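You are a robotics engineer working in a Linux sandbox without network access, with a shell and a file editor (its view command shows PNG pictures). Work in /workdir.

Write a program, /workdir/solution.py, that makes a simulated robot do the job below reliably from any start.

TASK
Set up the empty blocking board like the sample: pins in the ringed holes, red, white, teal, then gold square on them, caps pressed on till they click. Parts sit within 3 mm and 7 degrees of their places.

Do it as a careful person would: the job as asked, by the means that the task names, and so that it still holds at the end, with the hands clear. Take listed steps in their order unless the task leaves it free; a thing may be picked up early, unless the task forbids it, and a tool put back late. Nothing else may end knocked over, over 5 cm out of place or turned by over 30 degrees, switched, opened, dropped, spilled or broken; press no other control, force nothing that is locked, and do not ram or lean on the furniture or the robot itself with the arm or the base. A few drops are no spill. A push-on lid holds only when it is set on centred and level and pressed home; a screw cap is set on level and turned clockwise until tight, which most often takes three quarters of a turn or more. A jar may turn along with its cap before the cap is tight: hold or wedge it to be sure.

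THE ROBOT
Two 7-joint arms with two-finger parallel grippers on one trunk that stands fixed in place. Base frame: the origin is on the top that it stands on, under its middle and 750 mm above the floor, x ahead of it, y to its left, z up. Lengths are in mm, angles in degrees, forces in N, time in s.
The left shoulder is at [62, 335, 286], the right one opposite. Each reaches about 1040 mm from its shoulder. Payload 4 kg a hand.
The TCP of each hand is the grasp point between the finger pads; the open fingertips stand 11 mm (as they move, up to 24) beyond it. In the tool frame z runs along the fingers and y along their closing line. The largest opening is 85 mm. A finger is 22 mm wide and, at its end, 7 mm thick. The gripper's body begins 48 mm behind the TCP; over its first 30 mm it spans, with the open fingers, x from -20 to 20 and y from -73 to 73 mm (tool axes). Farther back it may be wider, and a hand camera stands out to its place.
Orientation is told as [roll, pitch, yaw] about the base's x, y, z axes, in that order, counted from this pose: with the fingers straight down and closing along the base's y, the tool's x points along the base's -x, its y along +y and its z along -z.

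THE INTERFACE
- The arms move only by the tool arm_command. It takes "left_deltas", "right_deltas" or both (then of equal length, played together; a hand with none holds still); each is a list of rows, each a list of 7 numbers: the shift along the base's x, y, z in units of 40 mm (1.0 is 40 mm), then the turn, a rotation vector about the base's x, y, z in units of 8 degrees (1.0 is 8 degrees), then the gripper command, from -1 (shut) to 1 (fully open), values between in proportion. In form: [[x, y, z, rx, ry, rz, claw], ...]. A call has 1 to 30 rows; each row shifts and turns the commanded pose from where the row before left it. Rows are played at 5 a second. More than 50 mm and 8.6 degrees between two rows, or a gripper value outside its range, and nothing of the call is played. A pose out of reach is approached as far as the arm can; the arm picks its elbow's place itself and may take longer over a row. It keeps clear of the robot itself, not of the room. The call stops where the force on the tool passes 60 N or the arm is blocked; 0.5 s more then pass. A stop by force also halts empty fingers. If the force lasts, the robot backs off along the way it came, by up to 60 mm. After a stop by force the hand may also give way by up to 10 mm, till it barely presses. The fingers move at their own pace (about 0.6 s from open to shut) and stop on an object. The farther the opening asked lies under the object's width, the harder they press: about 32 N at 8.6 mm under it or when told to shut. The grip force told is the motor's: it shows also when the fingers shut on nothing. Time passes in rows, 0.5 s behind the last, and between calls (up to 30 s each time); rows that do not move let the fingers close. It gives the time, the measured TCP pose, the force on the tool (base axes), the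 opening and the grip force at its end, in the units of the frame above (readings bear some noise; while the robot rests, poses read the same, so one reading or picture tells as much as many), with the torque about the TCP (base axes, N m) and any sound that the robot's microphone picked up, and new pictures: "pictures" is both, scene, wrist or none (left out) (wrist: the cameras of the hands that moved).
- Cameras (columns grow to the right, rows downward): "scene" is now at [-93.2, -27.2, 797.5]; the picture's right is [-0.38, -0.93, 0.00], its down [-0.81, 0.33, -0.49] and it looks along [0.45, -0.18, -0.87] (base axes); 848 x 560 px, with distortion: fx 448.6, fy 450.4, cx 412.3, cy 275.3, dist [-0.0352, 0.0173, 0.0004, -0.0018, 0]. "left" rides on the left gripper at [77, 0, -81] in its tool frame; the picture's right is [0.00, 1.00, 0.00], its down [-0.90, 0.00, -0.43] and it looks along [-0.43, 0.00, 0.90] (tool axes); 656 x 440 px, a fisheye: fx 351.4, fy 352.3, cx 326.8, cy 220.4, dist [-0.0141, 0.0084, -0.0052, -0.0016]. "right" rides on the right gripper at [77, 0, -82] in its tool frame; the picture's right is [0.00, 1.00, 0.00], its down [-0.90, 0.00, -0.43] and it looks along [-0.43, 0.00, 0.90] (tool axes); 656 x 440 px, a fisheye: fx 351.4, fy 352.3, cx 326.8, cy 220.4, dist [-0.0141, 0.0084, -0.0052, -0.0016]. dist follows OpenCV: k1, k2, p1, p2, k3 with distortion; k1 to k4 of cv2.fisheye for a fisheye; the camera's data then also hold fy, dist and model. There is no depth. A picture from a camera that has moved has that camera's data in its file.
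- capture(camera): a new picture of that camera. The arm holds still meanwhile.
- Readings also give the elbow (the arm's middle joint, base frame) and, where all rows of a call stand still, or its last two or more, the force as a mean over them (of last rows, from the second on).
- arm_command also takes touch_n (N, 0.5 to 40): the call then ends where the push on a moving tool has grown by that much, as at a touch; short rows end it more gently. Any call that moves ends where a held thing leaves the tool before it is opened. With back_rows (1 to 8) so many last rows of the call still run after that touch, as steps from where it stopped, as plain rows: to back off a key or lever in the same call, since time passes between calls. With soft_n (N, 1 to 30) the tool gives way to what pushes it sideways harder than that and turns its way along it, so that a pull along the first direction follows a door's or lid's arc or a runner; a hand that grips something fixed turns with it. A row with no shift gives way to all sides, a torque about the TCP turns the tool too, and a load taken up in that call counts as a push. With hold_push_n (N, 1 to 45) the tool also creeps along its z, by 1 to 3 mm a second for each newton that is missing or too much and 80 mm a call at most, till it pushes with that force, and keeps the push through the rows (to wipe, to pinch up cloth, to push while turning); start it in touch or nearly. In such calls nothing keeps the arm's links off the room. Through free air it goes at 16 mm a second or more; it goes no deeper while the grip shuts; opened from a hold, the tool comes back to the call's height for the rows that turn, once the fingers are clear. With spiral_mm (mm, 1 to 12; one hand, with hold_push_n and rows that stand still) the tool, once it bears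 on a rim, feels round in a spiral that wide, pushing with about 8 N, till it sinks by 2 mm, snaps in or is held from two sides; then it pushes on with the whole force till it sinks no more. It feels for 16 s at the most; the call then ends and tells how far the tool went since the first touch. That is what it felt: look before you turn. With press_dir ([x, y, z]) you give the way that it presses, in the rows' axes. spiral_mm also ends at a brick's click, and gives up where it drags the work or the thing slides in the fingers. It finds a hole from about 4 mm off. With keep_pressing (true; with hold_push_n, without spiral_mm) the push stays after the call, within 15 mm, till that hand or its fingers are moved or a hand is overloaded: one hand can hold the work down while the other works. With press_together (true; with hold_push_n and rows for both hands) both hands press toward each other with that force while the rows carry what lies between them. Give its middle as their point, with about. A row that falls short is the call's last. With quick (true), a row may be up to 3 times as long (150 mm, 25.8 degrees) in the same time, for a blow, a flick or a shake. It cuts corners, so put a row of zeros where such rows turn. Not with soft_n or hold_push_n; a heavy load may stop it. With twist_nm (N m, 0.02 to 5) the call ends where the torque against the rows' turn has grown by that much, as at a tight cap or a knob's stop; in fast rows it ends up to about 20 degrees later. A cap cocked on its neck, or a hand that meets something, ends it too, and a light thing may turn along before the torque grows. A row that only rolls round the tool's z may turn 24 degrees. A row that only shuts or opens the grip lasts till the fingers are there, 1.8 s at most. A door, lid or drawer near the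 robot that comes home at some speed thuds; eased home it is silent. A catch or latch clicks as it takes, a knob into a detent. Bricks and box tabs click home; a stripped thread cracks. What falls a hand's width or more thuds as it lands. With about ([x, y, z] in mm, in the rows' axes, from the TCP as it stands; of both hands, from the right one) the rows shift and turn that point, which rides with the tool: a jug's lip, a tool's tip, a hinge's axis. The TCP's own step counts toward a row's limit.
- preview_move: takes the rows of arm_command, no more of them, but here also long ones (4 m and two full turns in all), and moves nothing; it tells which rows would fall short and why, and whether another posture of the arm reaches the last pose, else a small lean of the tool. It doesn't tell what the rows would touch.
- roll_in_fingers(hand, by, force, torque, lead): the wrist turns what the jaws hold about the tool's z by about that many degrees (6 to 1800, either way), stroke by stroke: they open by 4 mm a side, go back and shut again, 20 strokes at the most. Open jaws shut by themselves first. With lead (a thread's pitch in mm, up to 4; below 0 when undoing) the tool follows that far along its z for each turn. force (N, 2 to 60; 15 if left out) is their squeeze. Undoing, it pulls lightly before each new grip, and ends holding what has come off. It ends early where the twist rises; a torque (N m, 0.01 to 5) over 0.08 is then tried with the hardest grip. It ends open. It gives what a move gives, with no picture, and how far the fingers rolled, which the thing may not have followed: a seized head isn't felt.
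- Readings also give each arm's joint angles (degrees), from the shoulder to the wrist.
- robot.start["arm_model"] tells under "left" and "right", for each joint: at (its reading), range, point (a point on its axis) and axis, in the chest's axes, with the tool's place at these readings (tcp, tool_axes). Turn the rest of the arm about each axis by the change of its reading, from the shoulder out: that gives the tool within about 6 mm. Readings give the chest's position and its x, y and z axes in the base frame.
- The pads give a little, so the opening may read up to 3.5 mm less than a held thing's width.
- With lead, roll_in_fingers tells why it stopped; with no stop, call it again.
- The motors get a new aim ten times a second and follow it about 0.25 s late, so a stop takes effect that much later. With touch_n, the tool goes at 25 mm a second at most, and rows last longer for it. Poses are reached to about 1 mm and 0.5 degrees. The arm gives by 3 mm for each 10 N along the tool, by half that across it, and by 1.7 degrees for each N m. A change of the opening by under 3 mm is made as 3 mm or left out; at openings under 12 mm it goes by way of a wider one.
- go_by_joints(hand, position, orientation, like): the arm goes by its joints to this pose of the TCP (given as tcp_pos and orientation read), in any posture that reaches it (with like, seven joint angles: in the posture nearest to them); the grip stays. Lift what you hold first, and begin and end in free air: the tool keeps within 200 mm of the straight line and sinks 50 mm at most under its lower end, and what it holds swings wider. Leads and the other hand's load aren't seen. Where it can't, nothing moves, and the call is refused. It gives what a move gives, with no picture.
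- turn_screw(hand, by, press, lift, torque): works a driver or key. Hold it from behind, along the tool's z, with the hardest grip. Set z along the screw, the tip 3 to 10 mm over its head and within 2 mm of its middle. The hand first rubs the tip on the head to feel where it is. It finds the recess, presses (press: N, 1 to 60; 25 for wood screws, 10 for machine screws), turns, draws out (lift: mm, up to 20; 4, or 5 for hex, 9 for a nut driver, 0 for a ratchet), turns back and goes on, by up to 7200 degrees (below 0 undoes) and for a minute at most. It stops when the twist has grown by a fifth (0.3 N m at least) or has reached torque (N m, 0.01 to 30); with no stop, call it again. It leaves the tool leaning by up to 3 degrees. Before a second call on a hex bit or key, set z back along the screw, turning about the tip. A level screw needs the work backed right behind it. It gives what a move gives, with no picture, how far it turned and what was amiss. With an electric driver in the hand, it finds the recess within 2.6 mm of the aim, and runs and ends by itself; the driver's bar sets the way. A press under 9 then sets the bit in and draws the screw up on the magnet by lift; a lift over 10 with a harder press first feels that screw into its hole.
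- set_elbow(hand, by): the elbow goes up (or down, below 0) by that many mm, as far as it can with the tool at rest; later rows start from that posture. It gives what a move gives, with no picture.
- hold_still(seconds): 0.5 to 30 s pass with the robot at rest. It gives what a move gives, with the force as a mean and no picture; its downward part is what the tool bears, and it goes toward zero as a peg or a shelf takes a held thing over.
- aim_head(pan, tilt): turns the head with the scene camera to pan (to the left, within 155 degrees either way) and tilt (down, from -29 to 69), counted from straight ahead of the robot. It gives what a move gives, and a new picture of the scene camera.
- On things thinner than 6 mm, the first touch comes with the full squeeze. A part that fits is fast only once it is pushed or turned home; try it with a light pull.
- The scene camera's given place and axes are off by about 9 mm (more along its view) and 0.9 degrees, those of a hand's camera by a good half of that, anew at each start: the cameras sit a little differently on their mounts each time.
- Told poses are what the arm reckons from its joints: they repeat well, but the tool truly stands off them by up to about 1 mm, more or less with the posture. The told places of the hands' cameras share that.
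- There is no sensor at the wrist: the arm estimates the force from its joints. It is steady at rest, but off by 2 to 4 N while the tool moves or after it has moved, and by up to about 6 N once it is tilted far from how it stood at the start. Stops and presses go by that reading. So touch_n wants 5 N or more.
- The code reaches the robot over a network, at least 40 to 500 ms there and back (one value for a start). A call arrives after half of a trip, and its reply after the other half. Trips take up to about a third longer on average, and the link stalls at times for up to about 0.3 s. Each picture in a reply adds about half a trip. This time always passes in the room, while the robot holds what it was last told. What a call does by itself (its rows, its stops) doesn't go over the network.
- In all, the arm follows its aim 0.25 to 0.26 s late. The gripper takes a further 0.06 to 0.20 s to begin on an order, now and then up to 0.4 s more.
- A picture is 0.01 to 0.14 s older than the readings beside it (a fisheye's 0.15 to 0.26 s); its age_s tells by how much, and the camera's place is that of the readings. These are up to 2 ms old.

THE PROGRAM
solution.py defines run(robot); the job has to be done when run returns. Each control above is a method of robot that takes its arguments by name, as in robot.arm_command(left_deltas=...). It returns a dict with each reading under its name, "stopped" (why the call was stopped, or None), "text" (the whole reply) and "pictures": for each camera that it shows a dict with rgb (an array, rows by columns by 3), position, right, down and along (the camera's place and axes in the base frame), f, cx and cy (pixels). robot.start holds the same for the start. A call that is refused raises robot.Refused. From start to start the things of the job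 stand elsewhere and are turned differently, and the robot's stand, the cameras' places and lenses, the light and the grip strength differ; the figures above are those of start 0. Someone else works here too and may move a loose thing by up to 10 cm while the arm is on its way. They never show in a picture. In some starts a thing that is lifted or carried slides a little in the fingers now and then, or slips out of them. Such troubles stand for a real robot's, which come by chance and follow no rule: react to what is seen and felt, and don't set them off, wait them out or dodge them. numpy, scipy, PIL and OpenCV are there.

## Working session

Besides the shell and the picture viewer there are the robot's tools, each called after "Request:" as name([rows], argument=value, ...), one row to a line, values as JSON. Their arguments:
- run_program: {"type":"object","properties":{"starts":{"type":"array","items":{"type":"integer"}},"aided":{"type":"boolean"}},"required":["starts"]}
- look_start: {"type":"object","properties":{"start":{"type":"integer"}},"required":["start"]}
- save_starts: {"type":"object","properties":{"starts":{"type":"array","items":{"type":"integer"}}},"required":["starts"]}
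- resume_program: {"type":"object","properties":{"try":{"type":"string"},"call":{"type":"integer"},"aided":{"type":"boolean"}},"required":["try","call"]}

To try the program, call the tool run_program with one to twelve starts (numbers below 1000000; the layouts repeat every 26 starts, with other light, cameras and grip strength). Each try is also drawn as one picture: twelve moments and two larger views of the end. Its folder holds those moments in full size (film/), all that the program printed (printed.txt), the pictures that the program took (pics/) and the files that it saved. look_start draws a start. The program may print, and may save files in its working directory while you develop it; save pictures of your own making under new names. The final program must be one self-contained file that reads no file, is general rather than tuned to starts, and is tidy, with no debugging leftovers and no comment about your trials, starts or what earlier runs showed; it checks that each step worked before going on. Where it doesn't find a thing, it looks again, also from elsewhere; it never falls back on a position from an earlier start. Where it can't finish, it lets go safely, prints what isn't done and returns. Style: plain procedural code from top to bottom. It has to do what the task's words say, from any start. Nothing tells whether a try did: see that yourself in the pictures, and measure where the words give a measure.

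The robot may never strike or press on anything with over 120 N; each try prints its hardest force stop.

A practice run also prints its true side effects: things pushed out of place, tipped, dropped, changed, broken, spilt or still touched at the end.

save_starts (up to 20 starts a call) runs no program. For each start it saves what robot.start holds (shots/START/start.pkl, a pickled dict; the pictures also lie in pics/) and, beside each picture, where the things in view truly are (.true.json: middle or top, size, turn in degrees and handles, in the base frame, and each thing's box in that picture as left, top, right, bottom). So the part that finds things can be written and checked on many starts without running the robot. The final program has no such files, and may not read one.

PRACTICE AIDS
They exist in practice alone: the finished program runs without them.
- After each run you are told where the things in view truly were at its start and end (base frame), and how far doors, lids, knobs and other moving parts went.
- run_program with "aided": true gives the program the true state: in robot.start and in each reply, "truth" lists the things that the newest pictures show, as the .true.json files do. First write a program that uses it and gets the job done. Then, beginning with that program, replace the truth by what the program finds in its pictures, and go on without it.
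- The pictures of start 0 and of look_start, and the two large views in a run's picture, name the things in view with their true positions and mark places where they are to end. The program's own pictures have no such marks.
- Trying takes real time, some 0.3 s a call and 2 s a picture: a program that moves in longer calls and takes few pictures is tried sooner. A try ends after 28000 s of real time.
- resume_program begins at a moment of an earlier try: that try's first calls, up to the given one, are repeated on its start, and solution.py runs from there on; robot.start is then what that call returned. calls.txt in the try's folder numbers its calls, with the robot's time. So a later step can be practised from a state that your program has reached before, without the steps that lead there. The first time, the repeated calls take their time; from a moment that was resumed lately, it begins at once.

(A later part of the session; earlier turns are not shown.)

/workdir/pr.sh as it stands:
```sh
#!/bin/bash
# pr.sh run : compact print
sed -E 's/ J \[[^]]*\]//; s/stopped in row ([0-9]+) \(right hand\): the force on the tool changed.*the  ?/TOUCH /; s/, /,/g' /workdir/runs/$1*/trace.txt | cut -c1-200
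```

Request:
run_program(starts=[230,303,501,502,503,504,505,506,507,508,509,510], aided=true)

```text
start 230: the program ran to its end; ended at 844 s after 457 calls; force stops 0; side effects: none; picture: runs/023_start230/film.png
truly, at the start (base frame, mm): blocking board middle [396.0, -236.0, 11.0], turned 141.0 degrees; blocking pin middle [506.0, -82.0, 36.0], turned 46.0 degrees; blocking pin middle [537.0, -50.0, 36.0], turned 46.0 degrees; blocking pin middle [568.0, -17.0, 36.0], turned 46.0 degrees; blocking pin middle [599.0, 16.0, 36.0], turned 46.0 degrees; granny square middle [185.0, -381.0, 19.0], turned 64.0 degrees; granny square middle [306.0, -340.0, 19.0], turned 64.0 degrees; granny square middle [266.0, -421.0, 19.0], turned 64.0 degrees; granny square middle [225.0, -300.0, 19.0], turned 64.0 degrees; pin cap middle [470.0, -121.0, 7.0], turned -151.0 degrees; pin cap middle [282.0, -123.0, 7.0], turned 151.0 degrees; pin cap middle [644.0, -96.0, 7.0], turned 47.0 degrees; pin cap middle [714.0, -6.0, 7.0], turned 69.0 degrees; pin rack middle [552.0, -33.0, 10.0], turned 46.0 degrees; rubber stamp middle [382.0, 28.0, 39.0], turned 45.0 degrees; kitchen scale tare button middle [559.0, 197.0, 19.0], slid to -0.0 (shut 0.0, open 2.0)
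truly, at the end (base frame, mm): blocking board middle [396.0, -236.0, 11.0], turned 141.0 degrees; blocking pin middle [399.0, -263.0, 38.0], turned 47.0 degrees; blocking pin middle [423.0, -234.0, 38.0], turned 46.0 degrees; blocking pin middle [369.0, -239.0, 38.0], turned 46.0 degrees; blocking pin middle [393.0, -210.0, 38.0], turned 46.0 degrees; granny square middle [396.0, -236.0, 25.0], turned 51.0 degrees; granny square middle [397.0, -236.0, 31.0], turned 140.0 degrees; granny square middle [396.0, -236.0, 37.0], turned 140.0 degrees; granny square middle [396.0, -236.0, 43.0], turned 50.0 degrees; pin cap middle [423.0, -234.0, 70.0], turned 132.0 degrees; pin cap middle [393.0, -210.0, 69.0], turned 136.0 degrees; pin cap middle [398.0, -263.0, 70.0], turned 100.0 degrees; pin cap middle [369.0, -239.0, 69.0], turned 136.0 degrees; zero key middle [260.0, -72.0, 25.0], slid to -0.0 (shut 0.0, open 2.0); count key middle [232.0, -100.0, 25.0], slid to -0.0 (shut 0.0, open 2.0); drying stand middle [245.0, -360.0, 8.0], turned 64.0 degrees
truly, parts that move: kitchen scale tare button slides from 0 (shut) to 2 (open) mm: -0 at the start, -0 to -0 on the way, -0 at the end; press lever turns from 0 (shut) to 65 (open) degrees: -0 at the start, -0 to -0 on the way, -0 at the end; zero key slides from 0 (shut) to 2 (open) mm: -0 at the start, -0 to -0 on the way, -0 at the end; count key slides from 0 (shut) to 2 (open) mm: -0 at the start, -0 to -0 on the way, -0 at the end
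Done: the board is set up like the sample.
real 1661

start 303: the program ran to its end; ended at 775 s after 424 calls; force stops 0; side effects: none; picture: runs/023_start303/film.png
truly, at the start (base frame, mm): blocking board middle [369.0, -174.0, 11.0], turned 52.0 degrees; blocking pin middle [492.0, -42.0, 36.0], turned 16.0 degrees; blocking pin middle [535.0, -29.0, 36.0], turned 16.0 degrees; blocking pin middle [578.0, -17.0, 36.0], turned 16.0 degrees; blocking pin middle [621.0, -4.0, 36.0], turned 16.0 degrees; granny square middle [197.0, -329.0, 19.0], turned 33.0 degrees; granny square middle [321.0, -355.0, 19.0], turned 33.0 degrees; granny square middle [245.0, -404.0, 19.0], turned 33.0 degrees; granny square middle [272.0, -280.0, 19.0], turned 33.0 degrees; pin cap middle [625.0, -144.0, 7.0], turned 96.0 degrees; pin cap middle [428.0, -280.0, 7.0], turned -170.0 degrees; pin cap middle [481.0, -267.0, 7.0], turned 174.0 degrees; pin cap middle [462.0, -137.0, 7.0], turned 89.0 degrees; rubber stamp middle [382.0, 28.0, 39.0], turned 45.0 degrees; zero key middle [260.0, -72.0, 25.0], slid to -0.0 (shut 0.0, open 2.0); count key middle [232.0, -100.0, 25.0], slid to -0.0 (shut 0.0, open 2.0)
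truly, at the end (base frame, mm): blocking board middle [369.0, -175.0, 11.0], turned 52.0 degrees; blocking pin middle [372.0, -201.0, 38.0], turned 18.0 degrees; blocking pin middle [395.0, -171.0, 38.0], turned 16.0 degrees; blocking pin middle [342.0, -178.0, 38.0], turned 17.0 degrees; blocking pin middle [365.0, -148.0, 38.0], turned 16.0 degrees; granny square middle [369.0, -175.0, 25.0], turned 142.0 degrees; granny square middle [369.0, -175.0, 31.0], turned 52.0 degrees; granny square middle [370.0, -175.0, 37.0], turned 142.0 degrees; granny square middle [369.0, -174.0, 43.0], turned 53.0 degrees; pin cap middle [372.0, -201.0, 69.0], turned 111.0 degrees; pin cap middle [366.0, -148.0, 70.0], turned 146.0 degrees; pin cap middle [342.0, -178.0, 69.0], turned 109.0 degrees; pin cap middle [395.0, -171.0, 69.0], turned 113.0 degrees; zero key middle [260.0, -72.0, 25.0], slid to -0.0 (shut 0.0, open 2.0); count key middle [232.0, -100.0, 25.0], slid to -0.0 (shut 0.0, open 2.0); row counter middle [233.0, -78.0, 12.0], turned 45.0 degrees
truly, parts that move: zero key slides from 0 (shut) to 2 (open) mm: -0 at the start, -0 to -0 on the way, -0 at the end; count key slides from 0 (shut) to 2 (open) mm: -0 at the start, -0 to -0 on the way, -0 at the end; kitchen scale tare button slides from 0 (shut) to 2 (open) mm: -0 at the start, -0 to -0 on the way, -0 at the end
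Done: the board is set up like the sample.
real 1552

start 501: the program ran to its end; ended at 679 s after 431 calls; force stops 0; side effects: none; picture: runs/023_start501/film.png
truly, at the start (base frame, mm): blocking board middle [395.0, -221.0, 11.0], turned -17.0 degrees; blocking pin middle [469.0, -50.0, 36.0], turned 49.0 degrees; blocking pin middle [498.0, -16.0, 36.0], turned 49.0 degrees; blocking pin middle [528.0, 18.0, 36.0], turned 49.0 degrees; blocking pin middle [558.0, 51.0, 36.0], turned 49.0 degrees; granny square middle [208.0, -401.0, 19.0], turned 60.0 degrees; granny square middle [331.0, -368.0, 19.0], turned 60.0 degrees; granny square middle [286.0, -446.0, 19.0], turned 60.0 degrees; granny square middle [253.0, -323.0, 19.0], turned 60.0 degrees; pin cap middle [479.0, -151.0, 7.0], turned 82.0 degrees; pin cap middle [615.0, -161.0, 7.0], turned 171.0 degrees; pin cap middle [657.0, -84.0, 7.0], turned -119.0 degrees; pin cap middle [529.0, -86.0, 7.0], turned -62.0 degrees; pin rack middle [513.0, 1.0, 10.0], turned 49.0 degrees; rubber stamp middle [382.0, 28.0, 39.0], turned 45.0 degrees; kitchen scale tare button middle [559.0, 197.0, 19.0], slid to -0.0 (shut 0.0, open 2.0)
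truly, at the end (base frame, mm): blocking board middle [395.0, -221.0, 11.0], turned -17.0 degrees; blocking pin middle [371.0, -234.0, 38.0], turned 49.0 degrees; blocking pin middle [382.0, -198.0, 38.0], turned 49.0 degrees; granny square middle [396.0, -221.0, 25.0], turned -17.0 degrees; granny square middle [395.0, -221.0, 31.0], turned -17.0 degrees; granny square middle [395.0, -221.0, 37.0], turned 73.0 degrees; granny square middle [395.0, -221.0, 43.0], turned -17.0 degrees; pin cap middle [418.0, -209.0, 69.0], turned 135.0 degrees; pin cap middle [382.0, -198.0, 70.0], turned 135.0 degrees; pin cap middle [371.0, -234.0, 69.0], turned 155.0 degrees; pin cap middle [407.0, -245.0, 69.0], turned 103.0 degrees; zero key middle [260.0, -72.0, 25.0], slid to -0.0 (shut 0.0, open 2.0); count key middle [232.0, -100.0, 25.0], slid to -0.0 (shut 0.0, open 2.0); row counter middle [233.0, -78.0, 12.0], turned 45.0 degrees; sample board middle [169.0, -204.0, 39.0], turned 34.0 degrees; drying stand middle [270.0, -384.0, 8.0], turned 60.0 degrees
truly, parts that move: kitchen scale tare button slides from 0 (shut) to 2 (open) mm: -0 at the start, -0 to -0 on the way, -0 at the end; press ram slides from 0 (shut) to 24 (open) mm: -0 at the start, -0 to -0 on the way, -0 at the end; zero key slides from 0 (shut) to 2 (open) mm: -0 at the start, -0 to -0 on the way, -0 at the end; count key slides from 0 (shut) to 2 (open) mm: -0 at the start, -0 to -0 on the way, -0 at the end; press lever turns from 0 (shut) to 65 (open) degrees: -0 at the start, -0 to -0 on the way, -0 at the end
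Done: the board is set up like the sample.
real 1437

start 502: the program ran to its end; ended at 702 s after 465 calls; force stops 0; side effects: none; picture: runs/023_start502/film.png
truly, at the start (base frame, mm): blocking board middle [356.0, -164.0, 11.0], turned 48.0 degrees; blocking pin middle [452.0, -92.0, 36.0], turned 39.0 degrees; blocking pin middle [487.0, -64.0, 36.0], turned 39.0 degrees; blocking pin middle [522.0, -36.0, 36.0], turned 39.0 degrees; blocking pin middle [557.0, -8.0, 36.0], turned 39.0 degrees; granny square middle [192.0, -323.0, 19.0], turned 23.0 degrees; granny square middle [310.0, -372.0, 19.0], turned 23.0 degrees; granny square middle [227.0, -406.0, 19.0], turned 23.0 degrees; granny square middle [275.0, -289.0, 19.0], turned 23.0 degrees; pin cap middle [418.0, -348.0, 7.0], turned -80.0 degrees; pin cap middle [626.0, -169.0, 7.0], turned -130.0 degrees; pin cap middle [630.0, -1.0, 7.0], turned -54.0 degrees; pin cap middle [471.0, -256.0, 7.0], turned 46.0 degrees; pin rack middle [504.0, -50.0, 10.0], turned 39.0 degrees; rubber stamp middle [382.0, 28.0, 39.0], turned 45.0 degrees; drying stand middle [251.0, -348.0, 8.0], turned 23.0 degrees
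truly, at the end (base frame, mm): blocking board middle [356.0, -163.0, 11.0], turned 48.0 degrees; blocking pin middle [330.0, -165.0, 38.0], turned 37.0 degrees; blocking pin middle [355.0, -137.0, 38.0], turned 39.0 degrees; granny square middle [357.0, -164.0, 25.0], turned 140.0 degrees; granny square middle [357.0, -163.0, 31.0], turned 49.0 degrees; granny square middle [357.0, -163.0, 37.0], turned 49.0 degrees; granny square middle [357.0, -163.0, 43.0], turned 48.0 degrees; pin cap middle [355.0, -137.0, 69.0], turned 148.0 degrees; pin cap middle [383.0, -162.0, 69.0], turned 146.0 degrees; pin cap middle [358.0, -190.0, 69.0], turned 148.0 degrees; pin cap middle [330.0, -165.0, 70.0], turned 113.0 degrees; zero key middle [260.0, -72.0, 25.0], slid to -0.0 (shut 0.0, open 2.0); count key middle [232.0, -100.0, 25.0], slid to -0.0 (shut 0.0, open 2.0); row counter middle [233.0, -78.0, 12.0], turned 45.0 degrees; rubber stamp middle [380.0, 27.0, 39.0], turned 45.0 degrees; pin rack middle [504.0, -50.0, 10.0], turned 39.0 degrees
truly, parts that move: press ram slides from 0 (shut) to 24 (open) mm: -0 at the start, -0 to -0 on the way, -0 at the end; zero key slides from 0 (shut) to 2 (open) mm: -0 at the start, -0 to -0 on the way, -0 at the end; count key slides from 0 (shut) to 2 (open) mm: -0 at the start, -0 to -0 on the way, -0 at the end; kitchen scale tare button slides from 0 (shut) to 2 (open) mm: -0 at the start, -0 to -0 on the way, -0 at the end
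Trying again: the fingers did not get round the cap.
Done: the board is set up like the sample.
real 1508

start 503: the program ran to its end; ended at 670 s after 439 calls; force stops 0; side effects: none; picture: runs/023_start503/film.png
truly, at the start (base frame, mm): blocking board middle [356.0, -158.0, 11.0], turned 96.0 degrees; blocking pin middle [506.0, -59.0, 36.0], turned 49.0 degrees; blocking pin middle [536.0, -25.0, 36.0], turned 49.0 degrees; blocking pin middle [566.0, 9.0, 36.0], turned 49.0 degrees; blocking pin middle [596.0, 43.0, 36.0], turned 49.0 degrees; granny square middle [187.0, -344.0, 19.0], turned 66.0 degrees; granny square middle [306.0, -299.0, 19.0], turned 66.0 degrees; granny square middle [269.0, -381.0, 19.0], turned 66.0 degrees; granny square middle [224.0, -262.0, 19.0], turned 66.0 degrees; pin cap middle [602.0, -160.0, 7.0], turned 3.0 degrees; pin cap middle [655.0, 103.0, 7.0], turned 122.0 degrees; pin cap middle [462.0, 60.0, 7.0], turned -82.0 degrees; pin cap middle [438.0, -236.0, 7.0], turned -34.0 degrees; pin rack middle [551.0, -8.0, 10.0], turned 49.0 degrees; rubber stamp middle [382.0, 28.0, 39.0], turned 45.0 degrees; kitchen scale tare button middle [559.0, 197.0, 19.0], slid to -0.0 (shut 0.0, open 2.0)
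truly, at the end (base frame, mm): blocking board middle [356.0, -158.0, 11.0], turned 96.0 degrees; blocking pin middle [377.0, -175.0, 38.0], turned 49.0 degrees; blocking pin middle [339.0, -179.0, 38.0], turned 49.0 degrees; blocking pin middle [372.0, -137.0, 38.0], turned 49.0 degrees; blocking pin middle [335.0, -141.0, 38.0], turned 48.0 degrees; granny square middle [356.0, -158.0, 25.0], turned 6.0 degrees; granny square middle [356.0, -158.0, 31.0], turned 6.0 degrees; granny square middle [356.0, -158.0, 37.0], turned 6.0 degrees; granny square middle [356.0, -158.0, 43.0], turned 6.0 degrees; pin cap middle [372.0, -137.0, 69.0], turned 151.0 degrees; pin cap middle [339.0, -179.0, 69.0], turned 148.0 degrees; pin cap middle [377.0, -175.0, 69.0], turned 107.0 degrees; pin cap middle [335.0, -141.0, 69.0], turned 149.0 degrees; zero key middle [260.0, -72.0, 25.0], slid to -0.0 (shut 0.0, open 2.0); count key middle [232.0, -100.0, 25.0], slid to -0.0 (shut 0.0, open 2.0); row counter middle [233.0, -78.0, 12.0], turned 45.0 degrees
truly, parts that move: kitchen scale tare button slides from 0 (shut) to 2 (open) mm: -0 at the start, -0 to -0 on the way, -0 at the end; zero key slides from 0 (shut) to 2 (open) mm: -0 at the start, -0 to -0 on the way, -0 at the end; count key slides from 0 (shut) to 2 (open) mm: -0 at the start, -0 to -0 on the way, -0 at the end
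Done: the board is set up like the sample.
real 1466

start 504: the program ran to its end; ended at 578 s after 425 calls; force stops 0; side effects: none; picture: runs/023_start504/film.png
truly, at the start (base frame, mm): blocking board middle [406.0, -210.0, 11.0], turned 136.0 degrees; blocking pin middle [477.0, -78.0, 36.0], turned 53.0 degrees; blocking pin middle [504.0, -42.0, 36.0], turned 53.0 degrees; blocking pin middle [531.0, -6.0, 36.0], turned 53.0 degrees; blocking pin middle [558.0, 30.0, 36.0], turned 53.0 degrees; granny square middle [219.0, -365.0, 19.0], turned 65.0 degrees; granny square middle [339.0, -321.0, 19.0], turned 65.0 degrees; granny square middle [301.0, -403.0, 19.0], turned 65.0 degrees; granny square middle [257.0, -283.0, 19.0], turned 65.0 degrees; pin cap middle [482.0, 46.0, 7.0], turned 58.0 degrees; pin cap middle [634.0, -25.0, 7.0], turned 60.0 degrees; pin cap middle [468.0, -148.0, 7.0], turned -81.0 degrees; pin cap middle [671.0, 62.0, 7.0], turned -14.0 degrees; rubber stamp middle [382.0, 28.0, 39.0], turned 45.0 degrees; kitchen scale middle [460.0, 219.0, 9.0], turned 45.0 degrees; kitchen scale tare button middle [559.0, 197.0, 19.0], slid to -0.0 (shut 0.0, open 2.0)
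truly, at the end (base frame, mm): blocking board middle [406.0, -210.0, 11.0], turned 136.0 degrees; blocking pin middle [433.0, -209.0, 38.0], turned 53.0 degrees; blocking pin middle [406.0, -237.0, 38.0], turned 53.0 degrees; blocking pin middle [407.0, -183.0, 38.0], turned 53.0 degrees; blocking pin middle [379.0, -210.0, 38.0], turned 54.0 degrees; granny square middle [407.0, -210.0, 25.0], turned 46.0 degrees; granny square middle [407.0, -209.0, 31.0], turned 46.0 degrees; granny square middle [407.0, -210.0, 37.0], turned 136.0 degrees; granny square middle [407.0, -210.0, 43.0], turned 136.0 degrees; pin cap middle [408.0, -182.0, 69.0], turned 137.0 degrees; pin cap middle [407.0, -237.0, 70.0], turned 137.0 degrees; pin cap middle [433.0, -209.0, 69.0], turned 133.0 degrees; pin cap middle [379.0, -210.0, 69.0], turned 137.0 degrees; zero key middle [260.0, -72.0, 25.0], slid to -0.0 (shut 0.0, open 2.0); count key middle [232.0, -100.0, 25.0], slid to -0.0 (shut 0.0, open 2.0); drying stand middle [279.0, -343.0, 8.0], turned 65.0 degrees
truly, parts that move: kitchen scale tare button slides from 0 (shut) to 2 (open) mm: -0 at the start, -0 to -0 on the way, -0 at the end; zero key slides from 0 (shut) to 2 (open) mm: -0 at the start, -0 to -0 on the way, -0 at the end; count key slides from 0 (shut) to 2 (open) mm: -0 at the start, -0 to -0 on the way, -0 at the end
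Done: the board is set up like the sample.
real 1361

start 505: the program ran to its end; ended at 923 s after 589 calls; force stops 0; side effects: none; picture: runs/023_start505/film.png
truly, at the start (base frame, mm): blocking board middle [449.0, -255.0, 11.0], turned 65.0 degrees; blocking pin middle [490.0, -109.0, 36.0], turned 50.0 degrees; blocking pin middle [519.0, -75.0, 36.0], turned 50.0 degrees; blocking pin middle [547.0, -40.0, 36.0], turned 50.0 degrees; blocking pin middle [576.0, -6.0, 36.0], turned 50.0 degrees; granny square middle [230.0, -375.0, 19.0], turned 45.0 degrees; granny square middle [358.0, -376.0, 19.0], turned 45.0 degrees; granny square middle [294.0, -439.0, 19.0], turned 45.0 degrees; granny square middle [295.0, -312.0, 19.0], turned 45.0 degrees; pin cap middle [232.0, -176.0, 7.0], turned -85.0 degrees; pin cap middle [643.0, 91.0, 7.0], turned 146.0 degrees; pin cap middle [340.0, -154.0, 7.0], turned -55.0 degrees; pin cap middle [557.0, -226.0, 7.0], turned 130.0 degrees; rubber stamp middle [382.0, 28.0, 39.0], turned 45.0 degrees; zero key middle [260.0, -72.0, 25.0], slid to -0.0 (shut 0.0, open 2.0); count key middle [232.0, -100.0, 25.0], slid to -0.0 (shut 0.0, open 2.0)
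truly, at the end (base frame, mm): blocking board middle [449.0, -252.0, 11.0], turned 63.0 degrees; blocking pin middle [457.0, -278.0, 38.0], turned 51.0 degrees; blocking pin middle [474.0, -244.0, 38.0], turned 25.0 degrees; blocking pin middle [423.0, -261.0, 38.0], turned 32.0 degrees; blocking pin middle [440.0, -227.0, 38.0], turned 50.0 degrees; granny square middle [449.0, -251.0, 25.0], turned -27.0 degrees; granny square middle [449.0, -252.0, 31.0], turned 63.0 degrees; granny square middle [449.0, -252.0, 37.0], turned 153.0 degrees; granny square middle [450.0, -252.0, 43.0], turned -27.0 degrees; pin cap middle [423.0, -261.0, 69.0], turned 131.0 degrees; pin cap middle [440.0, -226.0, 70.0], turned 95.0 degrees; pin cap middle [474.0, -244.0, 69.0], turned 134.0 degrees; pin cap middle [457.0, -278.0, 69.0], turned 91.0 degrees; pin rack middle [533.0, -57.0, 10.0], turned 50.0 degrees; drying stand middle [294.0, -376.0, 8.0], turned 45.0 degrees; zero key middle [260.0, -72.0, 25.0], slid to -0.0 (shut 0.0, open 2.0)
truly, parts that move: zero key slides from 0 (shut) to 2 (open) mm: -0 at the start, -0 to -0 on the way, -0 at the end; count key slides from 0 (shut) to 2 (open) mm: -0 at the start, -0 to -0 on the way, -0 at the end; kitchen scale tare button slides from 0 (shut) to 2 (open) mm: -0 at the start, -0 to -0 on the way, -0 at the end
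Trying again: the pin did not go to the bottom of its hole.
Trying again: the pin did not go to the bottom of its hole.
Trying again: the pin did not touch the board.
Done: the board is set up like the sample.
real 1847

start 506: the program ran to its end; ended at 728 s after 430 calls; force stops 0; side effects: none; picture: runs/023_start506/film.png
truly, at the start (base frame, mm): blocking board middle [356.0, -184.0, 11.0], turned 158.0 degrees; blocking pin middle [500.0, -102.0, 36.0], turned 43.0 degrees; blocking pin middle [533.0, -71.0, 36.0], turned 43.0 degrees; blocking pin middle [566.0, -41.0, 36.0], turned 43.0 degrees; blocking pin middle [599.0, -10.0, 36.0], turned 43.0 degrees; granny square middle [193.0, -337.0, 19.0], turned 42.0 degrees; granny square middle [320.0, -343.0, 19.0], turned 42.0 degrees; granny square middle [253.0, -403.0, 19.0], turned 42.0 degrees; granny square middle [259.0, -276.0, 19.0], turned 42.0 degrees; pin cap middle [457.0, -266.0, 7.0], turned -95.0 degrees; pin cap middle [597.0, -195.0, 7.0], turned -72.0 degrees; pin cap middle [365.0, -54.0, 7.0], turned -169.0 degrees; pin cap middle [447.0, 69.0, 7.0], turned -38.0 degrees; pin rack middle [549.0, -56.0, 10.0], turned 43.0 degrees; rubber stamp middle [382.0, 28.0, 39.0], turned 45.0 degrees; drying stand middle [256.0, -340.0, 8.0], turned 42.0 degrees
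truly, at the end (base frame, mm): blocking board middle [356.0, -184.0, 11.0], turned 158.0 degrees; blocking pin middle [367.0, -209.0, 38.0], turned 43.0 degrees; blocking pin middle [381.0, -174.0, 38.0], turned 43.0 degrees; blocking pin middle [332.0, -195.0, 38.0], turned 42.0 degrees; blocking pin middle [346.0, -160.0, 38.0], turned 43.0 degrees; granny square middle [357.0, -185.0, 25.0], turned 69.0 degrees; granny square middle [356.0, -184.0, 31.0], turned 158.0 degrees; granny square middle [357.0, -185.0, 37.0], turned 158.0 degrees; granny square middle [357.0, -184.0, 43.0], turned 158.0 degrees; pin cap middle [332.0, -195.0, 69.0], turned 110.0 degrees; pin cap middle [367.0, -209.0, 69.0], turned 119.0 degrees; pin cap middle [381.0, -174.0, 70.0], turned 98.0 degrees; pin cap middle [346.0, -160.0, 69.0], turned 149.0 degrees; zero key middle [260.0, -72.0, 25.0], slid to -0.0 (shut 0.0, open 2.0); count key middle [232.0, -100.0, 25.0], slid to -0.0 (shut 0.0, open 2.0); row counter middle [233.0, -78.0, 12.0], turned 45.0 degrees
truly, parts that move: press lever turns from 0 (shut) to 65 (open) degrees: -0 at the start, -0 to -0 on the way, -0 at the end; zero key slides from 0 (shut) to 2 (open) mm: -0 at the start, -0 to -0 on the way, -0 at the end; count key slides from 0 (shut) to 2 (open) mm: -0 at the start, -0 to -0 on the way, -0 at the end; kitchen scale tare button slides from 0 (shut) to 2 (open) mm: -0 at the start, -0 to -0 on the way, -0 at the end
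Done: the board is set up like the sample.
real 1558

start 507: the program ran to its end; ended at 591 s after 424 calls; force stops 0; side effects: none; picture: runs/023_start507/film.png
truly, at the start (base frame, mm): blocking board middle [444.0, -227.0, 11.0], turned -41.0 degrees; blocking pin middle [459.0, -41.0, 36.0], turned 35.0 degrees; blocking pin middle [496.0, -15.0, 36.0], turned 35.0 degrees; blocking pin middle [533.0, 12.0, 36.0], turned 35.0 degrees; blocking pin middle [569.0, 38.0, 36.0], turned 35.0 degrees; granny square middle [212.0, -347.0, 19.0], turned 74.0 degrees; granny square middle [323.0, -286.0, 19.0], turned 74.0 degrees; granny square middle [298.0, -372.0, 19.0], turned 74.0 degrees; granny square middle [237.0, -261.0, 19.0], turned 74.0 degrees; pin cap middle [584.0, -105.0, 7.0], turned 105.0 degrees; pin cap middle [355.0, -166.0, 7.0], turned 66.0 degrees; pin cap middle [709.0, 19.0, 7.0], turned 0.0 degrees; pin cap middle [612.0, -60.0, 7.0], turned -166.0 degrees; rubber stamp middle [382.0, 28.0, 39.0], turned 45.0 degrees; pin rack middle [514.0, -1.0, 10.0], turned 35.0 degrees; kitchen scale middle [460.0, 219.0, 9.0], turned 45.0 degrees
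truly, at the end (base frame, mm): blocking board middle [445.0, -226.0, 11.0], turned -41.0 degrees; blocking pin middle [446.0, -253.0, 38.0], turned 36.0 degrees; blocking pin middle [471.0, -225.0, 38.0], turned 36.0 degrees; blocking pin middle [418.0, -228.0, 38.0], turned 36.0 degrees; blocking pin middle [443.0, -200.0, 38.0], turned 37.0 degrees; granny square middle [445.0, -226.0, 25.0], turned 139.0 degrees; granny square middle [445.0, -226.0, 31.0], turned 139.0 degrees; granny square middle [446.0, -227.0, 37.0], turned 139.0 degrees; granny square middle [446.0, -226.0, 43.0], turned 139.0 degrees; pin cap middle [471.0, -225.0, 69.0], turned 97.0 degrees; pin cap middle [443.0, -200.0, 69.0], turned 98.0 degrees; pin cap middle [418.0, -228.0, 69.0], turned 99.0 degrees; pin cap middle [446.0, -253.0, 69.0], turned 133.0 degrees; drying stand middle [268.0, -316.0, 8.0], turned 74.0 degrees; zero key middle [260.0, -72.0, 25.0], slid to -0.0 (shut 0.0, open 2.0); pin rack middle [515.0, -1.0, 10.0], turned 36.0 degrees
truly, parts that move: press lever turns from 0 (shut) to 65 (open) degrees: -0 at the start, -0 to -0 on the way, -0 at the end; zero key slides from 0 (shut) to 2 (open) mm: -0 at the start, -0 to -0 on the way, -0 at the end; count key slides from 0 (shut) to 2 (open) mm: -0 at the start, -0 to -0 on the way, -0 at the end; kitchen scale tare button slides from 0 (shut) to 2 (open) mm: -0 at the start, -0 to -0 on the way, -0 at the end
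Done: the board is set up like the sample.
real 1370

start 508: the program ran to its end; ended at 653 s after 425 calls; force stops 0; side effects: none; picture: runs/023_start508/film.png
truly, at the start (base frame, mm): blocking board middle [387.0, -139.0, 11.0], turned -47.0 degrees; blocking pin middle [475.0, -22.0, 36.0], turned 41.0 degrees; blocking pin middle [509.0, 7.0, 36.0], turned 41.0 degrees; blocking pin middle [542.0, 37.0, 36.0], turned 41.0 degrees; blocking pin middle [576.0, 67.0, 36.0], turned 41.0 degrees; granny square middle [186.0, -360.0, 19.0], turned 49.0 degrees; granny square middle [313.0, -352.0, 19.0], turned 49.0 degrees; granny square middle [254.0, -419.0, 19.0], turned 49.0 degrees; granny square middle [246.0, -292.0, 19.0], turned 49.0 degrees; pin cap middle [573.0, -74.0, 7.0], turned -174.0 degrees; pin cap middle [514.0, -140.0, 7.0], turned -107.0 degrees; pin cap middle [552.0, -164.0, 7.0], turned -107.0 degrees; pin cap middle [431.0, -259.0, 7.0], turned -36.0 degrees; pin rack middle [525.0, 22.0, 10.0], turned 41.0 degrees; kitchen scale tare button middle [559.0, 197.0, 19.0], slid to -0.0 (shut 0.0, open 2.0); rubber stamp middle [382.0, 28.0, 39.0], turned 45.0 degrees
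truly, at the end (base frame, mm): blocking board middle [388.0, -139.0, 11.0], turned -47.0 degrees; blocking pin middle [387.0, -166.0, 38.0], turned 41.0 degrees; blocking pin middle [414.0, -140.0, 38.0], turned 41.0 degrees; blocking pin middle [361.0, -138.0, 38.0], turned 41.0 degrees; blocking pin middle [389.0, -112.0, 38.0], turned 41.0 degrees; granny square middle [388.0, -139.0, 25.0], turned 43.0 degrees; granny square middle [388.0, -139.0, 31.0], turned 43.0 degrees; granny square middle [389.0, -139.0, 37.0], turned 43.0 degrees; granny square middle [388.0, -139.0, 43.0], turned 43.0 degrees; pin cap middle [387.0, -166.0, 69.0], turned 113.0 degrees; pin cap middle [414.0, -140.0, 69.0], turned 114.0 degrees; pin cap middle [361.0, -138.0, 69.0], turned 115.0 degrees; pin cap middle [389.0, -112.0, 69.0], turned 112.0 degrees; zero key middle [260.0, -72.0, 25.0], slid to -0.0 (shut 0.0, open 2.0); count key middle [232.0, -100.0, 25.0], slid to -0.0 (shut 0.0, open 2.0); rubber stamp middle [382.0, 28.0, 39.0], turned 45.0 degrees
truly, parts that move: kitchen scale tare button slides from 0 (shut) to 2 (open) mm: -0 at the start, -0 to -0 on the way, -0 at the end; press ram slides from 0 (shut) to 24 (open) mm: -0 at the start, -0 to -0 on the way, -0 at the end; zero key slides from 0 (shut) to 2 (open) mm: -0 at the start, -0 to -0 on the way, -0 at the end; count key slides from 0 (shut) to 2 (open) mm: -0 at the start, -0 to -0 on the way, -0 at the end; press lever turns from 0 (shut) to 65 (open) degrees: -0 at the start, -0 to -0 on the way, -0 at the end
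Done: the board is set up like the sample.
real 1371

start 509: the program ran to its end; ended at 616 s after 415 calls; force stops 0; side effects: none; picture: runs/023_start509/film.png
truly, at the start (base frame, mm): blocking board middle [394.0, -153.0, 11.0], turned -18.0 degrees; blocking pin middle [538.0, -73.0, 36.0], turned 49.0 degrees; blocking pin middle [567.0, -39.0, 36.0], turned 49.0 degrees; blocking pin middle [597.0, -6.0, 36.0], turned 49.0 degrees; blocking pin middle [627.0, 28.0, 36.0], turned 49.0 degrees; granny square middle [241.0, -367.0, 19.0], turned 52.0 degrees; granny square middle [367.0, -351.0, 19.0], turned 52.0 degrees; granny square middle [312.0, -422.0, 19.0], turned 52.0 degrees; granny square middle [296.0, -296.0, 19.0], turned 52.0 degrees; pin cap middle [439.0, -307.0, 7.0], turned 107.0 degrees; pin cap middle [444.0, -17.0, 7.0], turned 9.0 degrees; pin cap middle [639.0, -71.0, 7.0], turned -3.0 degrees; pin cap middle [498.0, -114.0, 7.0], turned 1.0 degrees; pin rack middle [582.0, -22.0, 10.0], turned 49.0 degrees; rubber stamp middle [382.0, 28.0, 39.0], turned 45.0 degrees; kitchen scale tare button middle [559.0, 197.0, 19.0], slid to -0.0 (shut 0.0, open 2.0)
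truly, at the end (base frame, mm): blocking board middle [394.0, -153.0, 11.0], turned -18.0 degrees; blocking pin middle [406.0, -177.0, 38.0], turned 49.0 degrees; blocking pin middle [418.0, -141.0, 38.0], turned 49.0 degrees; blocking pin middle [370.0, -165.0, 38.0], turned 48.0 degrees; blocking pin middle [382.0, -129.0, 38.0], turned 49.0 degrees; granny square middle [395.0, -152.0, 25.0], turned -17.0 degrees; granny square middle [395.0, -152.0, 31.0], turned 72.0 degrees; granny square middle [395.0, -153.0, 37.0], turned -18.0 degrees; granny square middle [395.0, -152.0, 43.0], turned -18.0 degrees; pin cap middle [382.0, -129.0, 69.0], turned 55.0 degrees; pin cap middle [370.0, -165.0, 69.0], turned 111.0 degrees; pin cap middle [406.0, -177.0, 69.0], turned 112.0 degrees; pin cap middle [418.0, -141.0, 70.0], turned 147.0 degrees; zero key middle [260.0, -72.0, 25.0], slid to -0.0 (shut 0.0, open 2.0); count key middle [232.0, -100.0, 25.0], slid to -0.0 (shut 0.0, open 2.0); rubber stamp middle [382.0, 28.0, 39.0], turned 45.0 degrees
truly, parts that move: kitchen scale tare button slides from 0 (shut) to 2 (open) mm: -0 at the start, -0 to -0 on the way, -0 at the end; zero key slides from 0 (shut) to 2 (open) mm: -0 at the start, -0 to -0 on the way, -0 at the end; count key slides from 0 (shut) to 2 (open) mm: -0 at the start, -0 to -0 on the way, -0 at the end
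Done: the board is set up like the sample.
real 1407

start 510: the program ran to its end; ended at 798 s after 474 calls; force stops 0; side effects: none; picture: runs/023_start510/film.png
truly, at the start (base frame, mm): blocking board middle [504.0, -214.0, 11.0], turned 24.0 degrees; blocking pin middle [484.0, -67.0, 36.0], turned 45.0 degrees; blocking pin middle [516.0, -35.0, 36.0], turned 45.0 degrees; blocking pin middle [547.0, -3.0, 36.0], turned 45.0 degrees; blocking pin middle [579.0, 29.0, 36.0], turned 45.0 degrees; granny square middle [253.0, -332.0, 19.0], turned 30.0 degrees; granny square middle [376.0, -364.0, 19.0], turned 30.0 degrees; granny square middle [299.0, -410.0, 19.0], turned 30.0 degrees; granny square middle [331.0, -287.0, 19.0], turned 30.0 degrees; pin cap middle [726.0, -58.0, 7.0], turned 171.0 degrees; pin cap middle [636.0, -37.0, 7.0], turned -5.0 degrees; pin cap middle [617.0, -158.0, 7.0], turned 92.0 degrees; pin cap middle [405.0, -266.0, 7.0], turned 76.0 degrees; pin rack middle [532.0, -19.0, 10.0], turned 45.0 degrees; kitchen scale tare button middle [559.0, 197.0, 19.0], slid to -0.0 (shut 0.0, open 2.0); rubber stamp middle [382.0, 28.0, 39.0], turned 45.0 degrees
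truly, at the end (base frame, mm): blocking board middle [505.0, -214.0, 11.0], turned 24.0 degrees; blocking pin middle [530.0, -223.0, 38.0], turned 45.0 degrees; blocking pin middle [495.0, -239.0, 38.0], turned 45.0 degrees; blocking pin middle [514.0, -189.0, 38.0], turned 45.0 degrees; blocking pin middle [479.0, -204.0, 38.0], turned 47.0 degrees; granny square middle [505.0, -213.0, 25.0], turned 25.0 degrees; granny square middle [505.0, -214.0, 31.0], turned 24.0 degrees; granny square middle [505.0, -214.0, 37.0], turned -66.0 degrees; granny square middle [505.0, -213.0, 43.0], turned -66.0 degrees; pin cap middle [495.0, -239.0, 69.0], turned 99.0 degrees; pin cap middle [530.0, -223.0, 69.0], turned 130.0 degrees; pin cap middle [514.0, -188.0, 70.0], turned -168.0 degrees; pin cap middle [479.0, -204.0, 69.0], turned 136.0 degrees; pin rack middle [532.0, -18.0, 10.0], turned 45.0 degrees; drying stand middle [315.0, -348.0, 8.0], turned 30.0 degrees; rubber stamp middle [382.0, 28.0, 39.0], turned 45.0 degrees
truly, parts that move: kitchen scale tare button slides from 0 (shut) to 2 (open) mm: -0 at the start, -0 to -0 on the way, -0 at the end; press ram slides from 0 (shut) to 24 (open) mm: -0 at the start, -0 to -0 on the way, -0 at the end; zero key slides from 0 (shut) to 2 (open) mm: -0 at the start, -0 to -0 on the way, -0 at the end; count key slides from 0 (shut) to 2 (open) mm: -0 at the start, -0 to -0 on the way, -0 at the end
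Trying again: the pin is not in the hand.
Trying again: the cap is not in the hand.
Done: the board is set up like the sample.
real 1545
```

```bash
cd /workdir && grep -n "Trying" runs/023_start505/trace.txt; ./pr.sh 023_start505 | awk '/take_from_rack|take_standing|set_pin|Trying|depth|in hand|thread|touch|put_back/' | sed -n 1,400p | grep -n "" | sed -n 28,125p | cut -c1-170
```

```text
147:Trying again: the pin did not go to the bottom of its hole.
177:Trying again: the pin did not go to the bottom of its hole.
183:Trying again: the pin did not touch the board.
28:  #73 touch_board/feel/push t 106.8 [488.2,-240.1,87.5] [-0.3,0.0,139.7] F [-1.6,0.1,0.1] w 5.9 41.2 TOUCH  
29:  #74 set_pin/touch_board t 107.6 [487.4,-240.5,100.2] [-0.3,0.0,139.7] F [-0.5,-0.5,0.2] w 5.9 41.2   
30:in hand [-0.17 -0.   65.73] [-0.12 -0.63 -0.  ]
31:  #75 set_pin/thread t 109.0 [475.0,-245.6,100.7] [-0.3,0.0,139.7] F [-1.0,0.2,0.9] w 5.9 41.1   
32:  #76 thread/feel/push t 111.8 [474.9,-245.7,79.7] [-0.3,0.0,139.7] F [0.4,-0.3,2.1] w 5.9 40.9   
33:thread [0. 0.] False -7.798912425617019 
34:  #77 set_pin/feel/push t 113.7 [474.4,-245.7,71.7] [-0.2,-0.1,139.7] F [-0.9,-1.0,2.2] w 5.9 40.9 TOUCH  
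35:  #78 set_pin/feel/push t 114.9 [474.5,-245.7,71.7] [-0.2,0.0,139.7] F [-0.7,-0.7,2.3] w 5.9 40.4 TOUCH  
36:depth -0.03128054438970196
37:  #79 set_pin/release/grip t 115.9 [474.5,-245.7,71.6] [-0.2,0.0,139.7] F [-0.5,-0.8,2.1] w 19.9 0.0   
38:  #80 set_pin/rise t 117.1 [475.3,-244.9,114.5] [-0.3,0.0,139.7] F [-1.0,-1.3,0.2] w 19.9 0.0   
39:  #86 take_from_rack/take_standing_pin/travel t 123.3 [548.6,-39.1,98.1] [0.2,-0.1,139.9] F [-1.0,0.0,1.9] w 30.0 0.1   
40:  #88 take_from_rack/take_standing_pin/grip t 126.2 [548.5,-39.2,69.8] [0.2,-0.1,139.9] F [-1.0,0.2,1.8] w 5.9 40.5   
41:  #89 take_standing_pin/take/grip t 127.0 [548.5,-39.2,69.8] [0.2,-0.1,139.9] F [-1.0,0.4,2.0] w 5.9 40.5   
42:  #90 set_pin/take_from_rack/take_standing_pin t 128.2 [548.5,-38.8,94.5] [0.2,-0.1,139.9] F [-0.1,-1.1,0.8] w 5.9 41.1   
43:  #92 set_pin/view_board/travel t 131.3 [405.8,-216.5,151.8] [0.1,0.0,140.0] F [0.6,-0.4,1.1] w 5.9 41.0   
44:  #93 capture set_pin/view_board/look
45:  #94 set_pin/touch_board t 132.9 [411.9,-268.1,110.9] [0.1,0.0,140.0] F [0.9,-0.7,0.8] w 5.9 40.9   
46:  #95 touch_board/feel/push t 134.3 [413.3,-268.6,103.2] [0.1,-0.1,140.0] F [1.0,-0.6,1.8] w 5.9 40.9 TOUCH  
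47:  #96 touch_board/feel/push t 135.4 [413.3,-268.2,103.1] [0.1,-0.1,140.0] F [0.8,-1.1,1.8] w 5.9 41.3 TOUCH  
48:  #97 set_pin/touch_board t 136.2 [413.0,-268.2,116.7] [0.0,0.0,140.0] F [-0.1,-1.2,-1.0] w 5.9 40.9   
49:in hand [ 0.09 -0.03 81.48] [-0.12 -1.13 -0.  ]
50:  #98 set_pin/thread t 137.6 [424.1,-263.9,116.3] [0.1,0.0,140.0] F [-0.2,-0.7,0.0] w 5.9 41.3   
51:  #99 thread/feel/push t 140.1 [424.7,-264.3,102.9] [0.1,-0.1,140.0] F [-0.3,0.0,1.7] w 5.9 41.5 TOUCH 
52:  #100 thread/feel/push t 141.4 [424.8,-264.3,102.8] [0.1,0.0,140.0] F [-0.5,-0.3,1.3] w 5.9 41.4 TOUCH  
53:thread [0. 0.] True -0.297988637691887 
54:  #101 set_pin/thread t 142.4 [424.7,-264.4,115.8] [0.0,0.0,140.0] F [-1.1,0.9,0.4] w 5.9 41.3   
55:  #102 set_pin/thread t 143.8 [425.6,-264.7,115.6] [0.1,0.0,140.0] F [-0.8,0.8,0.1] w 5.9 41.4   
56:  #103 thread/feel/push t 146.4 [425.5,-264.6,102.8] [0.1,-0.1,140.0] F [0.1,-0.2,-0.4] w 5.9 41.3 TOUCH 
57:  #104 thread/feel/push t 147.6 [426.1,-264.6,102.8] [0.1,0.0,140.0] F [0.3,0.4,0.0] w 5.9 41.2 TOUCH  
58:thread [1.3 0. ] True -0.297988637691887 
59:  #105 set_pin/thread t 148.6 [425.7,-264.4,116.0] [0.0,0.0,140.0] F [0.3,0.4,-1.0] w 5.9 41.0   
60:  #106 set_pin/thread t 150.0 [424.8,-264.0,115.8] [0.1,0.0,140.0] F [0.0,-0.2,-1.5] w 5.9 41.3   
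61:  #107 thread/feel/push t 152.3 [425.6,-263.2,102.8] [0.1,0.0,140.0] F [0.2,0.2,2.1] w 5.9 41.6 TOUCH  
62:  #108 thread/feel/push t 153.6 [425.9,-263.2,102.8] [0.1,-0.1,140.0] F [-0.3,-0.3,1.7] w 5.9 40.7 TOUCH  
63:thread [0.65 1.13] True -0.297988637691887 
64:  #109 set_pin/thread t 154.6 [425.2,-262.8,116.0] [0.0,0.0,140.0] F [0.9,-0.1,0.5] w 5.9 41.6   
65:  #110 set_pin/thread t 156.0 [424.2,-263.7,115.7] [0.1,0.0,140.0] F [0.8,-0.1,0.7] w 5.9 41.7   
66:  #111 thread/feel/push t 158.6 [423.1,-263.4,102.8] [0.1,-0.1,140.0] F [-0.7,0.3,0.0] w 5.9 41.3 TOUCH 
67:  #112 thread/feel/push t 159.8 [424.1,-263.4,102.6] [0.1,0.0,140.0] F [-0.4,1.2,0.1] w 5.9 41.2 TOUCH  
68:thread [-0.65  1.13] True -0.49798863769188983 
69:  #113 set_pin/thread t 160.8 [423.6,-263.2,116.4] [0.0,0.0,140.0] F [-0.4,-0.3,-0.3] w 5.9 41.7   
70:  #114 set_pin/thread t 162.2 [423.2,-264.3,116.0] [0.1,0.0,140.0] F [-0.4,-0.1,0.0] w 5.9 41.1   
71:  #115 thread/feel/push t 164.7 [422.8,-264.7,102.3] [0.1,-0.1,140.0] F [-1.5,-0.5,1.2] w 5.9 41.2 TOUCH 
72:  #116 thread/feel/push t 166.0 [423.3,-264.8,102.2] [0.1,0.0,140.0] F [-1.2,-0.1,1.3] w 5.9 40.9 TOUCH  
73:thread [-1.3  0. ] True -0.8979886376918813 
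74:  #117 set_pin/thread t 167.0 [423.8,-264.2,116.3] [-0.1,0.1,140.0] F [-0.6,-0.6,-0.4] w 5.9 41.0   
75:  #118 set_pin/thread t 168.4 [423.8,-265.5,115.7] [-0.1,0.0,140.0] F [-0.8,0.1,-0.2] w 5.9 41.4   
76:  #119 thread/feel/push t 170.9 [423.2,-266.1,102.4] [0.0,0.0,140.0] F [-1.6,-2.1,1.4] w 5.9 42.0 TOUCH 
77:  #120 thread/feel/push t 172.2 [423.3,-265.8,102.3] [0.0,0.1,140.0] F [0.1,-2.1,0.5] w 5.9 40.6 TOUCH  
78:thread [-0.65 -1.13] True -0.797988637691887 
79:  #121 set_pin/thread t 173.2 [424.0,-265.6,116.4] [-0.1,0.1,140.0] F [-1.5,-0.4,-1.1] w 5.9 41.2   
80:  #122 set_pin/thread t 174.6 [424.7,-266.0,115.9] [-0.1,0.0,140.0] F [-1.7,-0.4,-0.3] w 5.9 40.5   
81:  #123 thread/feel/push t 177.2 [424.7,-266.2,102.3] [0.0,0.0,140.0] F [-1.1,0.0,1.3] w 5.9 41.8 TOUCH 
82:  #124 thread/feel/push t 178.5 [425.2,-266.0,102.1] [0.0,0.1,140.0] F [-0.8,0.3,1.2] w 5.9 41.0 TOUCH  
83:thread [ 0.65 -1.13] True -0.9979886376918898 
84:  #125 set_pin/thread t 179.5 [424.8,-265.3,116.0] [-0.1,0.1,140.0] F [-0.5,0.5,0.3] w 5.9 40.9   
85:  #126 set_pin/thread t 180.9 [426.7,-264.7,116.1] [-0.1,0.0,140.0] F [-1.1,-0.5,-0.4] w 5.9 41.1   
86:  #127 thread/feel/push t 183.6 [427.3,-264.5,102.0] [0.0,0.0,140.0] F [-0.1,0.1,0.1] w 5.9 41.1 TOUCH 
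87:  #128 thread/feel/push t 184.9 [427.8,-264.6,101.9] [-0.1,0.0,140.0] F [-0.3,-0.2,0.4] w 5.9 41.1 TOUCH  
88:thread [2.6 0. ] True -1.1979886376918785 
89:  #129 set_pin/thread t 185.9 [427.2,-264.2,116.5] [-0.1,0.1,140.0] F [-1.6,0.5,-0.1] w 5.9 40.7   
90:  #130 set_pin/thread t 187.3 [426.4,-263.0,116.3] [-0.1,0.0,140.0] F [-1.0,-0.2,0.2] w 5.9 41.1   
91:  #131 thread/feel/push t 189.9 [426.5,-263.2,101.7] [-0.1,0.1,140.0] F [-0.9,-0.9,0.6] w 5.9 41.6 TOUCH 
92:  #132 thread/feel/push t 191.3 [427.0,-263.2,101.5] [0.0,0.0,140.0] F [-0.7,-1.1,0.5] w 5.9 41.0 TOUCH  
93:thread [2.25 1.3 ] True -1.5979886376918842 
94:  #133 set_pin/thread t 192.3 [426.1,-263.3,116.5] [-0.1,0.1,140.0] F [-0.6,-0.5,0.2] w 5.9 41.3   
95:  #134 set_pin/thread t 193.7 [425.8,-261.9,116.4] [-0.1,0.0,140.0] F [0.1,-1.0,0.2] w 5.9 41.2   
96:  #135 thread/feel/push t 196.3 [425.4,-262.5,101.3] [0.0,0.0,140.0] F [-2.5,-0.3,2.0] w 5.9 41.6 TOUCH 
97:  #136 thread/feel/push t 197.7 [426.0,-262.1,100.9] [0.0,0.0,140.0] F [-1.2,-1.1,1.8] w 5.9 41.1 TOUCH  
98:thread [1.3  2.25] True -2.1979886376918785 
99:  #137 set_pin/thread t 198.7 [425.9,-262.0,116.0] [-0.1,0.1,140.0] F [-1.2,-0.5,0.5] w 5.9 41.0   
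100:  #138 set_pin/thread t 200.1 [424.8,-261.7,115.8] [-0.1,0.0,140.0] F [-0.9,-0.8,1.0] w 5.9 41.4   
101:  #139 thread/feel/push t 202.9 [424.3,-262.0,100.7] [-0.1,0.0,140.0] F [-1.0,-0.6,1.5] w 5.9 41.5 TOUCH 
102:  #140 thread/feel/push t 204.4 [425.1,-261.9,99.0] [-0.1,0.0,140.0] F [-1.1,0.5,0.6] w 5.9 41.3 TOUCH  
103:  #141 thread/feel/push t 205.3 [424.4,-262.1,96.3] [0.0,-0.1,140.0] F [-1.3,-0.7,3.9] w 5.9 41.5   
104:thread [0.  2.6] False -6.797988637691887 
105:  #142 set_pin/feel/push t 206.7 [425.7,-262.5,95.0] [0.0,0.4,140.0] F [-0.4,-2.4,3.0] w 5.9 41.0 TOUCH  
106:  #143 set_pin/feel/push t 207.9 [424.9,-262.1,95.0] [0.0,0.2,140.0] F [-1.0,-1.7,2.3] w 5.9 41.4 TOUCH  
107:depth 7.519092508633335
108:Trying again: the pin did not go to the bottom of its hole.
109:  #146 set_pin/view_board/travel t 211.0 [405.0,-218.3,167.4] [0.1,0.0,139.9] F [-1.0,-0.5,0.1] w 5.9 41.2   
110:  #147 capture set_pin/view_board/look
111:  #148 set_pin/touch_board t 212.6 [411.4,-266.4,127.0] [0.1,0.0,139.9] F [-0.5,-0.7,0.8] w 5.9 41.3   
112:  #149 touch_board/feel/push t 215.1 [411.9,-266.0,99.6] [0.1,0.0,140.0] F [-0.9,0.2,-0.3] w 5.9 41.4 TOUCH 
113:  #150 touch_board/feel/push t 216.3 [412.0,-265.5,98.8] [0.1,0.0,140.0] F [-0.7,0.4,-0.1] w 5.9 41.2 TOUCH  
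114:  #151 set_pin/touch_board t 217.1 [411.4,-266.1,112.2] [0.1,0.0,140.0] F [-1.0,0.8,0.0] w 5.9 41.6   
115:in hand [-0.04 -1.14 76.96] None
116:  #152 set_pin/thread t 218.5 [423.9,-261.9,112.1] [0.1,0.0,139.9] F [-1.1,-0.5,0.5] w 5.9 41.2   
117:  #153 thread/feel/push t 221.1 [424.9,-262.3,97.5] [0.1,0.2,140.0] F [0.7,-1.6,3.1] w 5.9 41.2 TOUCH 
118:  #154 thread/feel/push t 222.6 [425.0,-262.3,97.4] [0.1,0.1,140.0] F [0.9,-1.0,2.3] w 5.9 41.6 TOUCH  
119:thread [0. 0.] True -1.4000068794315013 
120:  #155 set_pin/thread t 223.6 [424.0,-261.7,111.2] [0.1,0.0,140.0] F [0.2,0.3,0.6] w 5.9 41.1   
121:  #156 set_pin/thread t 225.0 [425.3,-262.1,111.3] [0.1,0.0,140.0] F [-0.5,-0.5,0.7] w 5.9 41.3   
122:  #157 thread/feel/push t 227.7 [426.4,-262.1,96.9] [0.1,0.0,140.0] F [-0.3,-1.0,1.3] w 5.9 41.2 TOUCH 
123:  #158 thread/feel/push t 229.1 [426.2,-261.9,96.8] [0.1,0.0,140.0] F [-0.7,-0.8,1.4] w 5.9 41.3 TOUCH  
124:thread [1.3 0. ] True -2.00000687943151 
125:  #159 set_pin/thread t 230.1 [425.0,-261.6,111.8] [0.0,0.0,140.0] F [-0.3,-1.0,-0.3] w 5.9 40.5   
```

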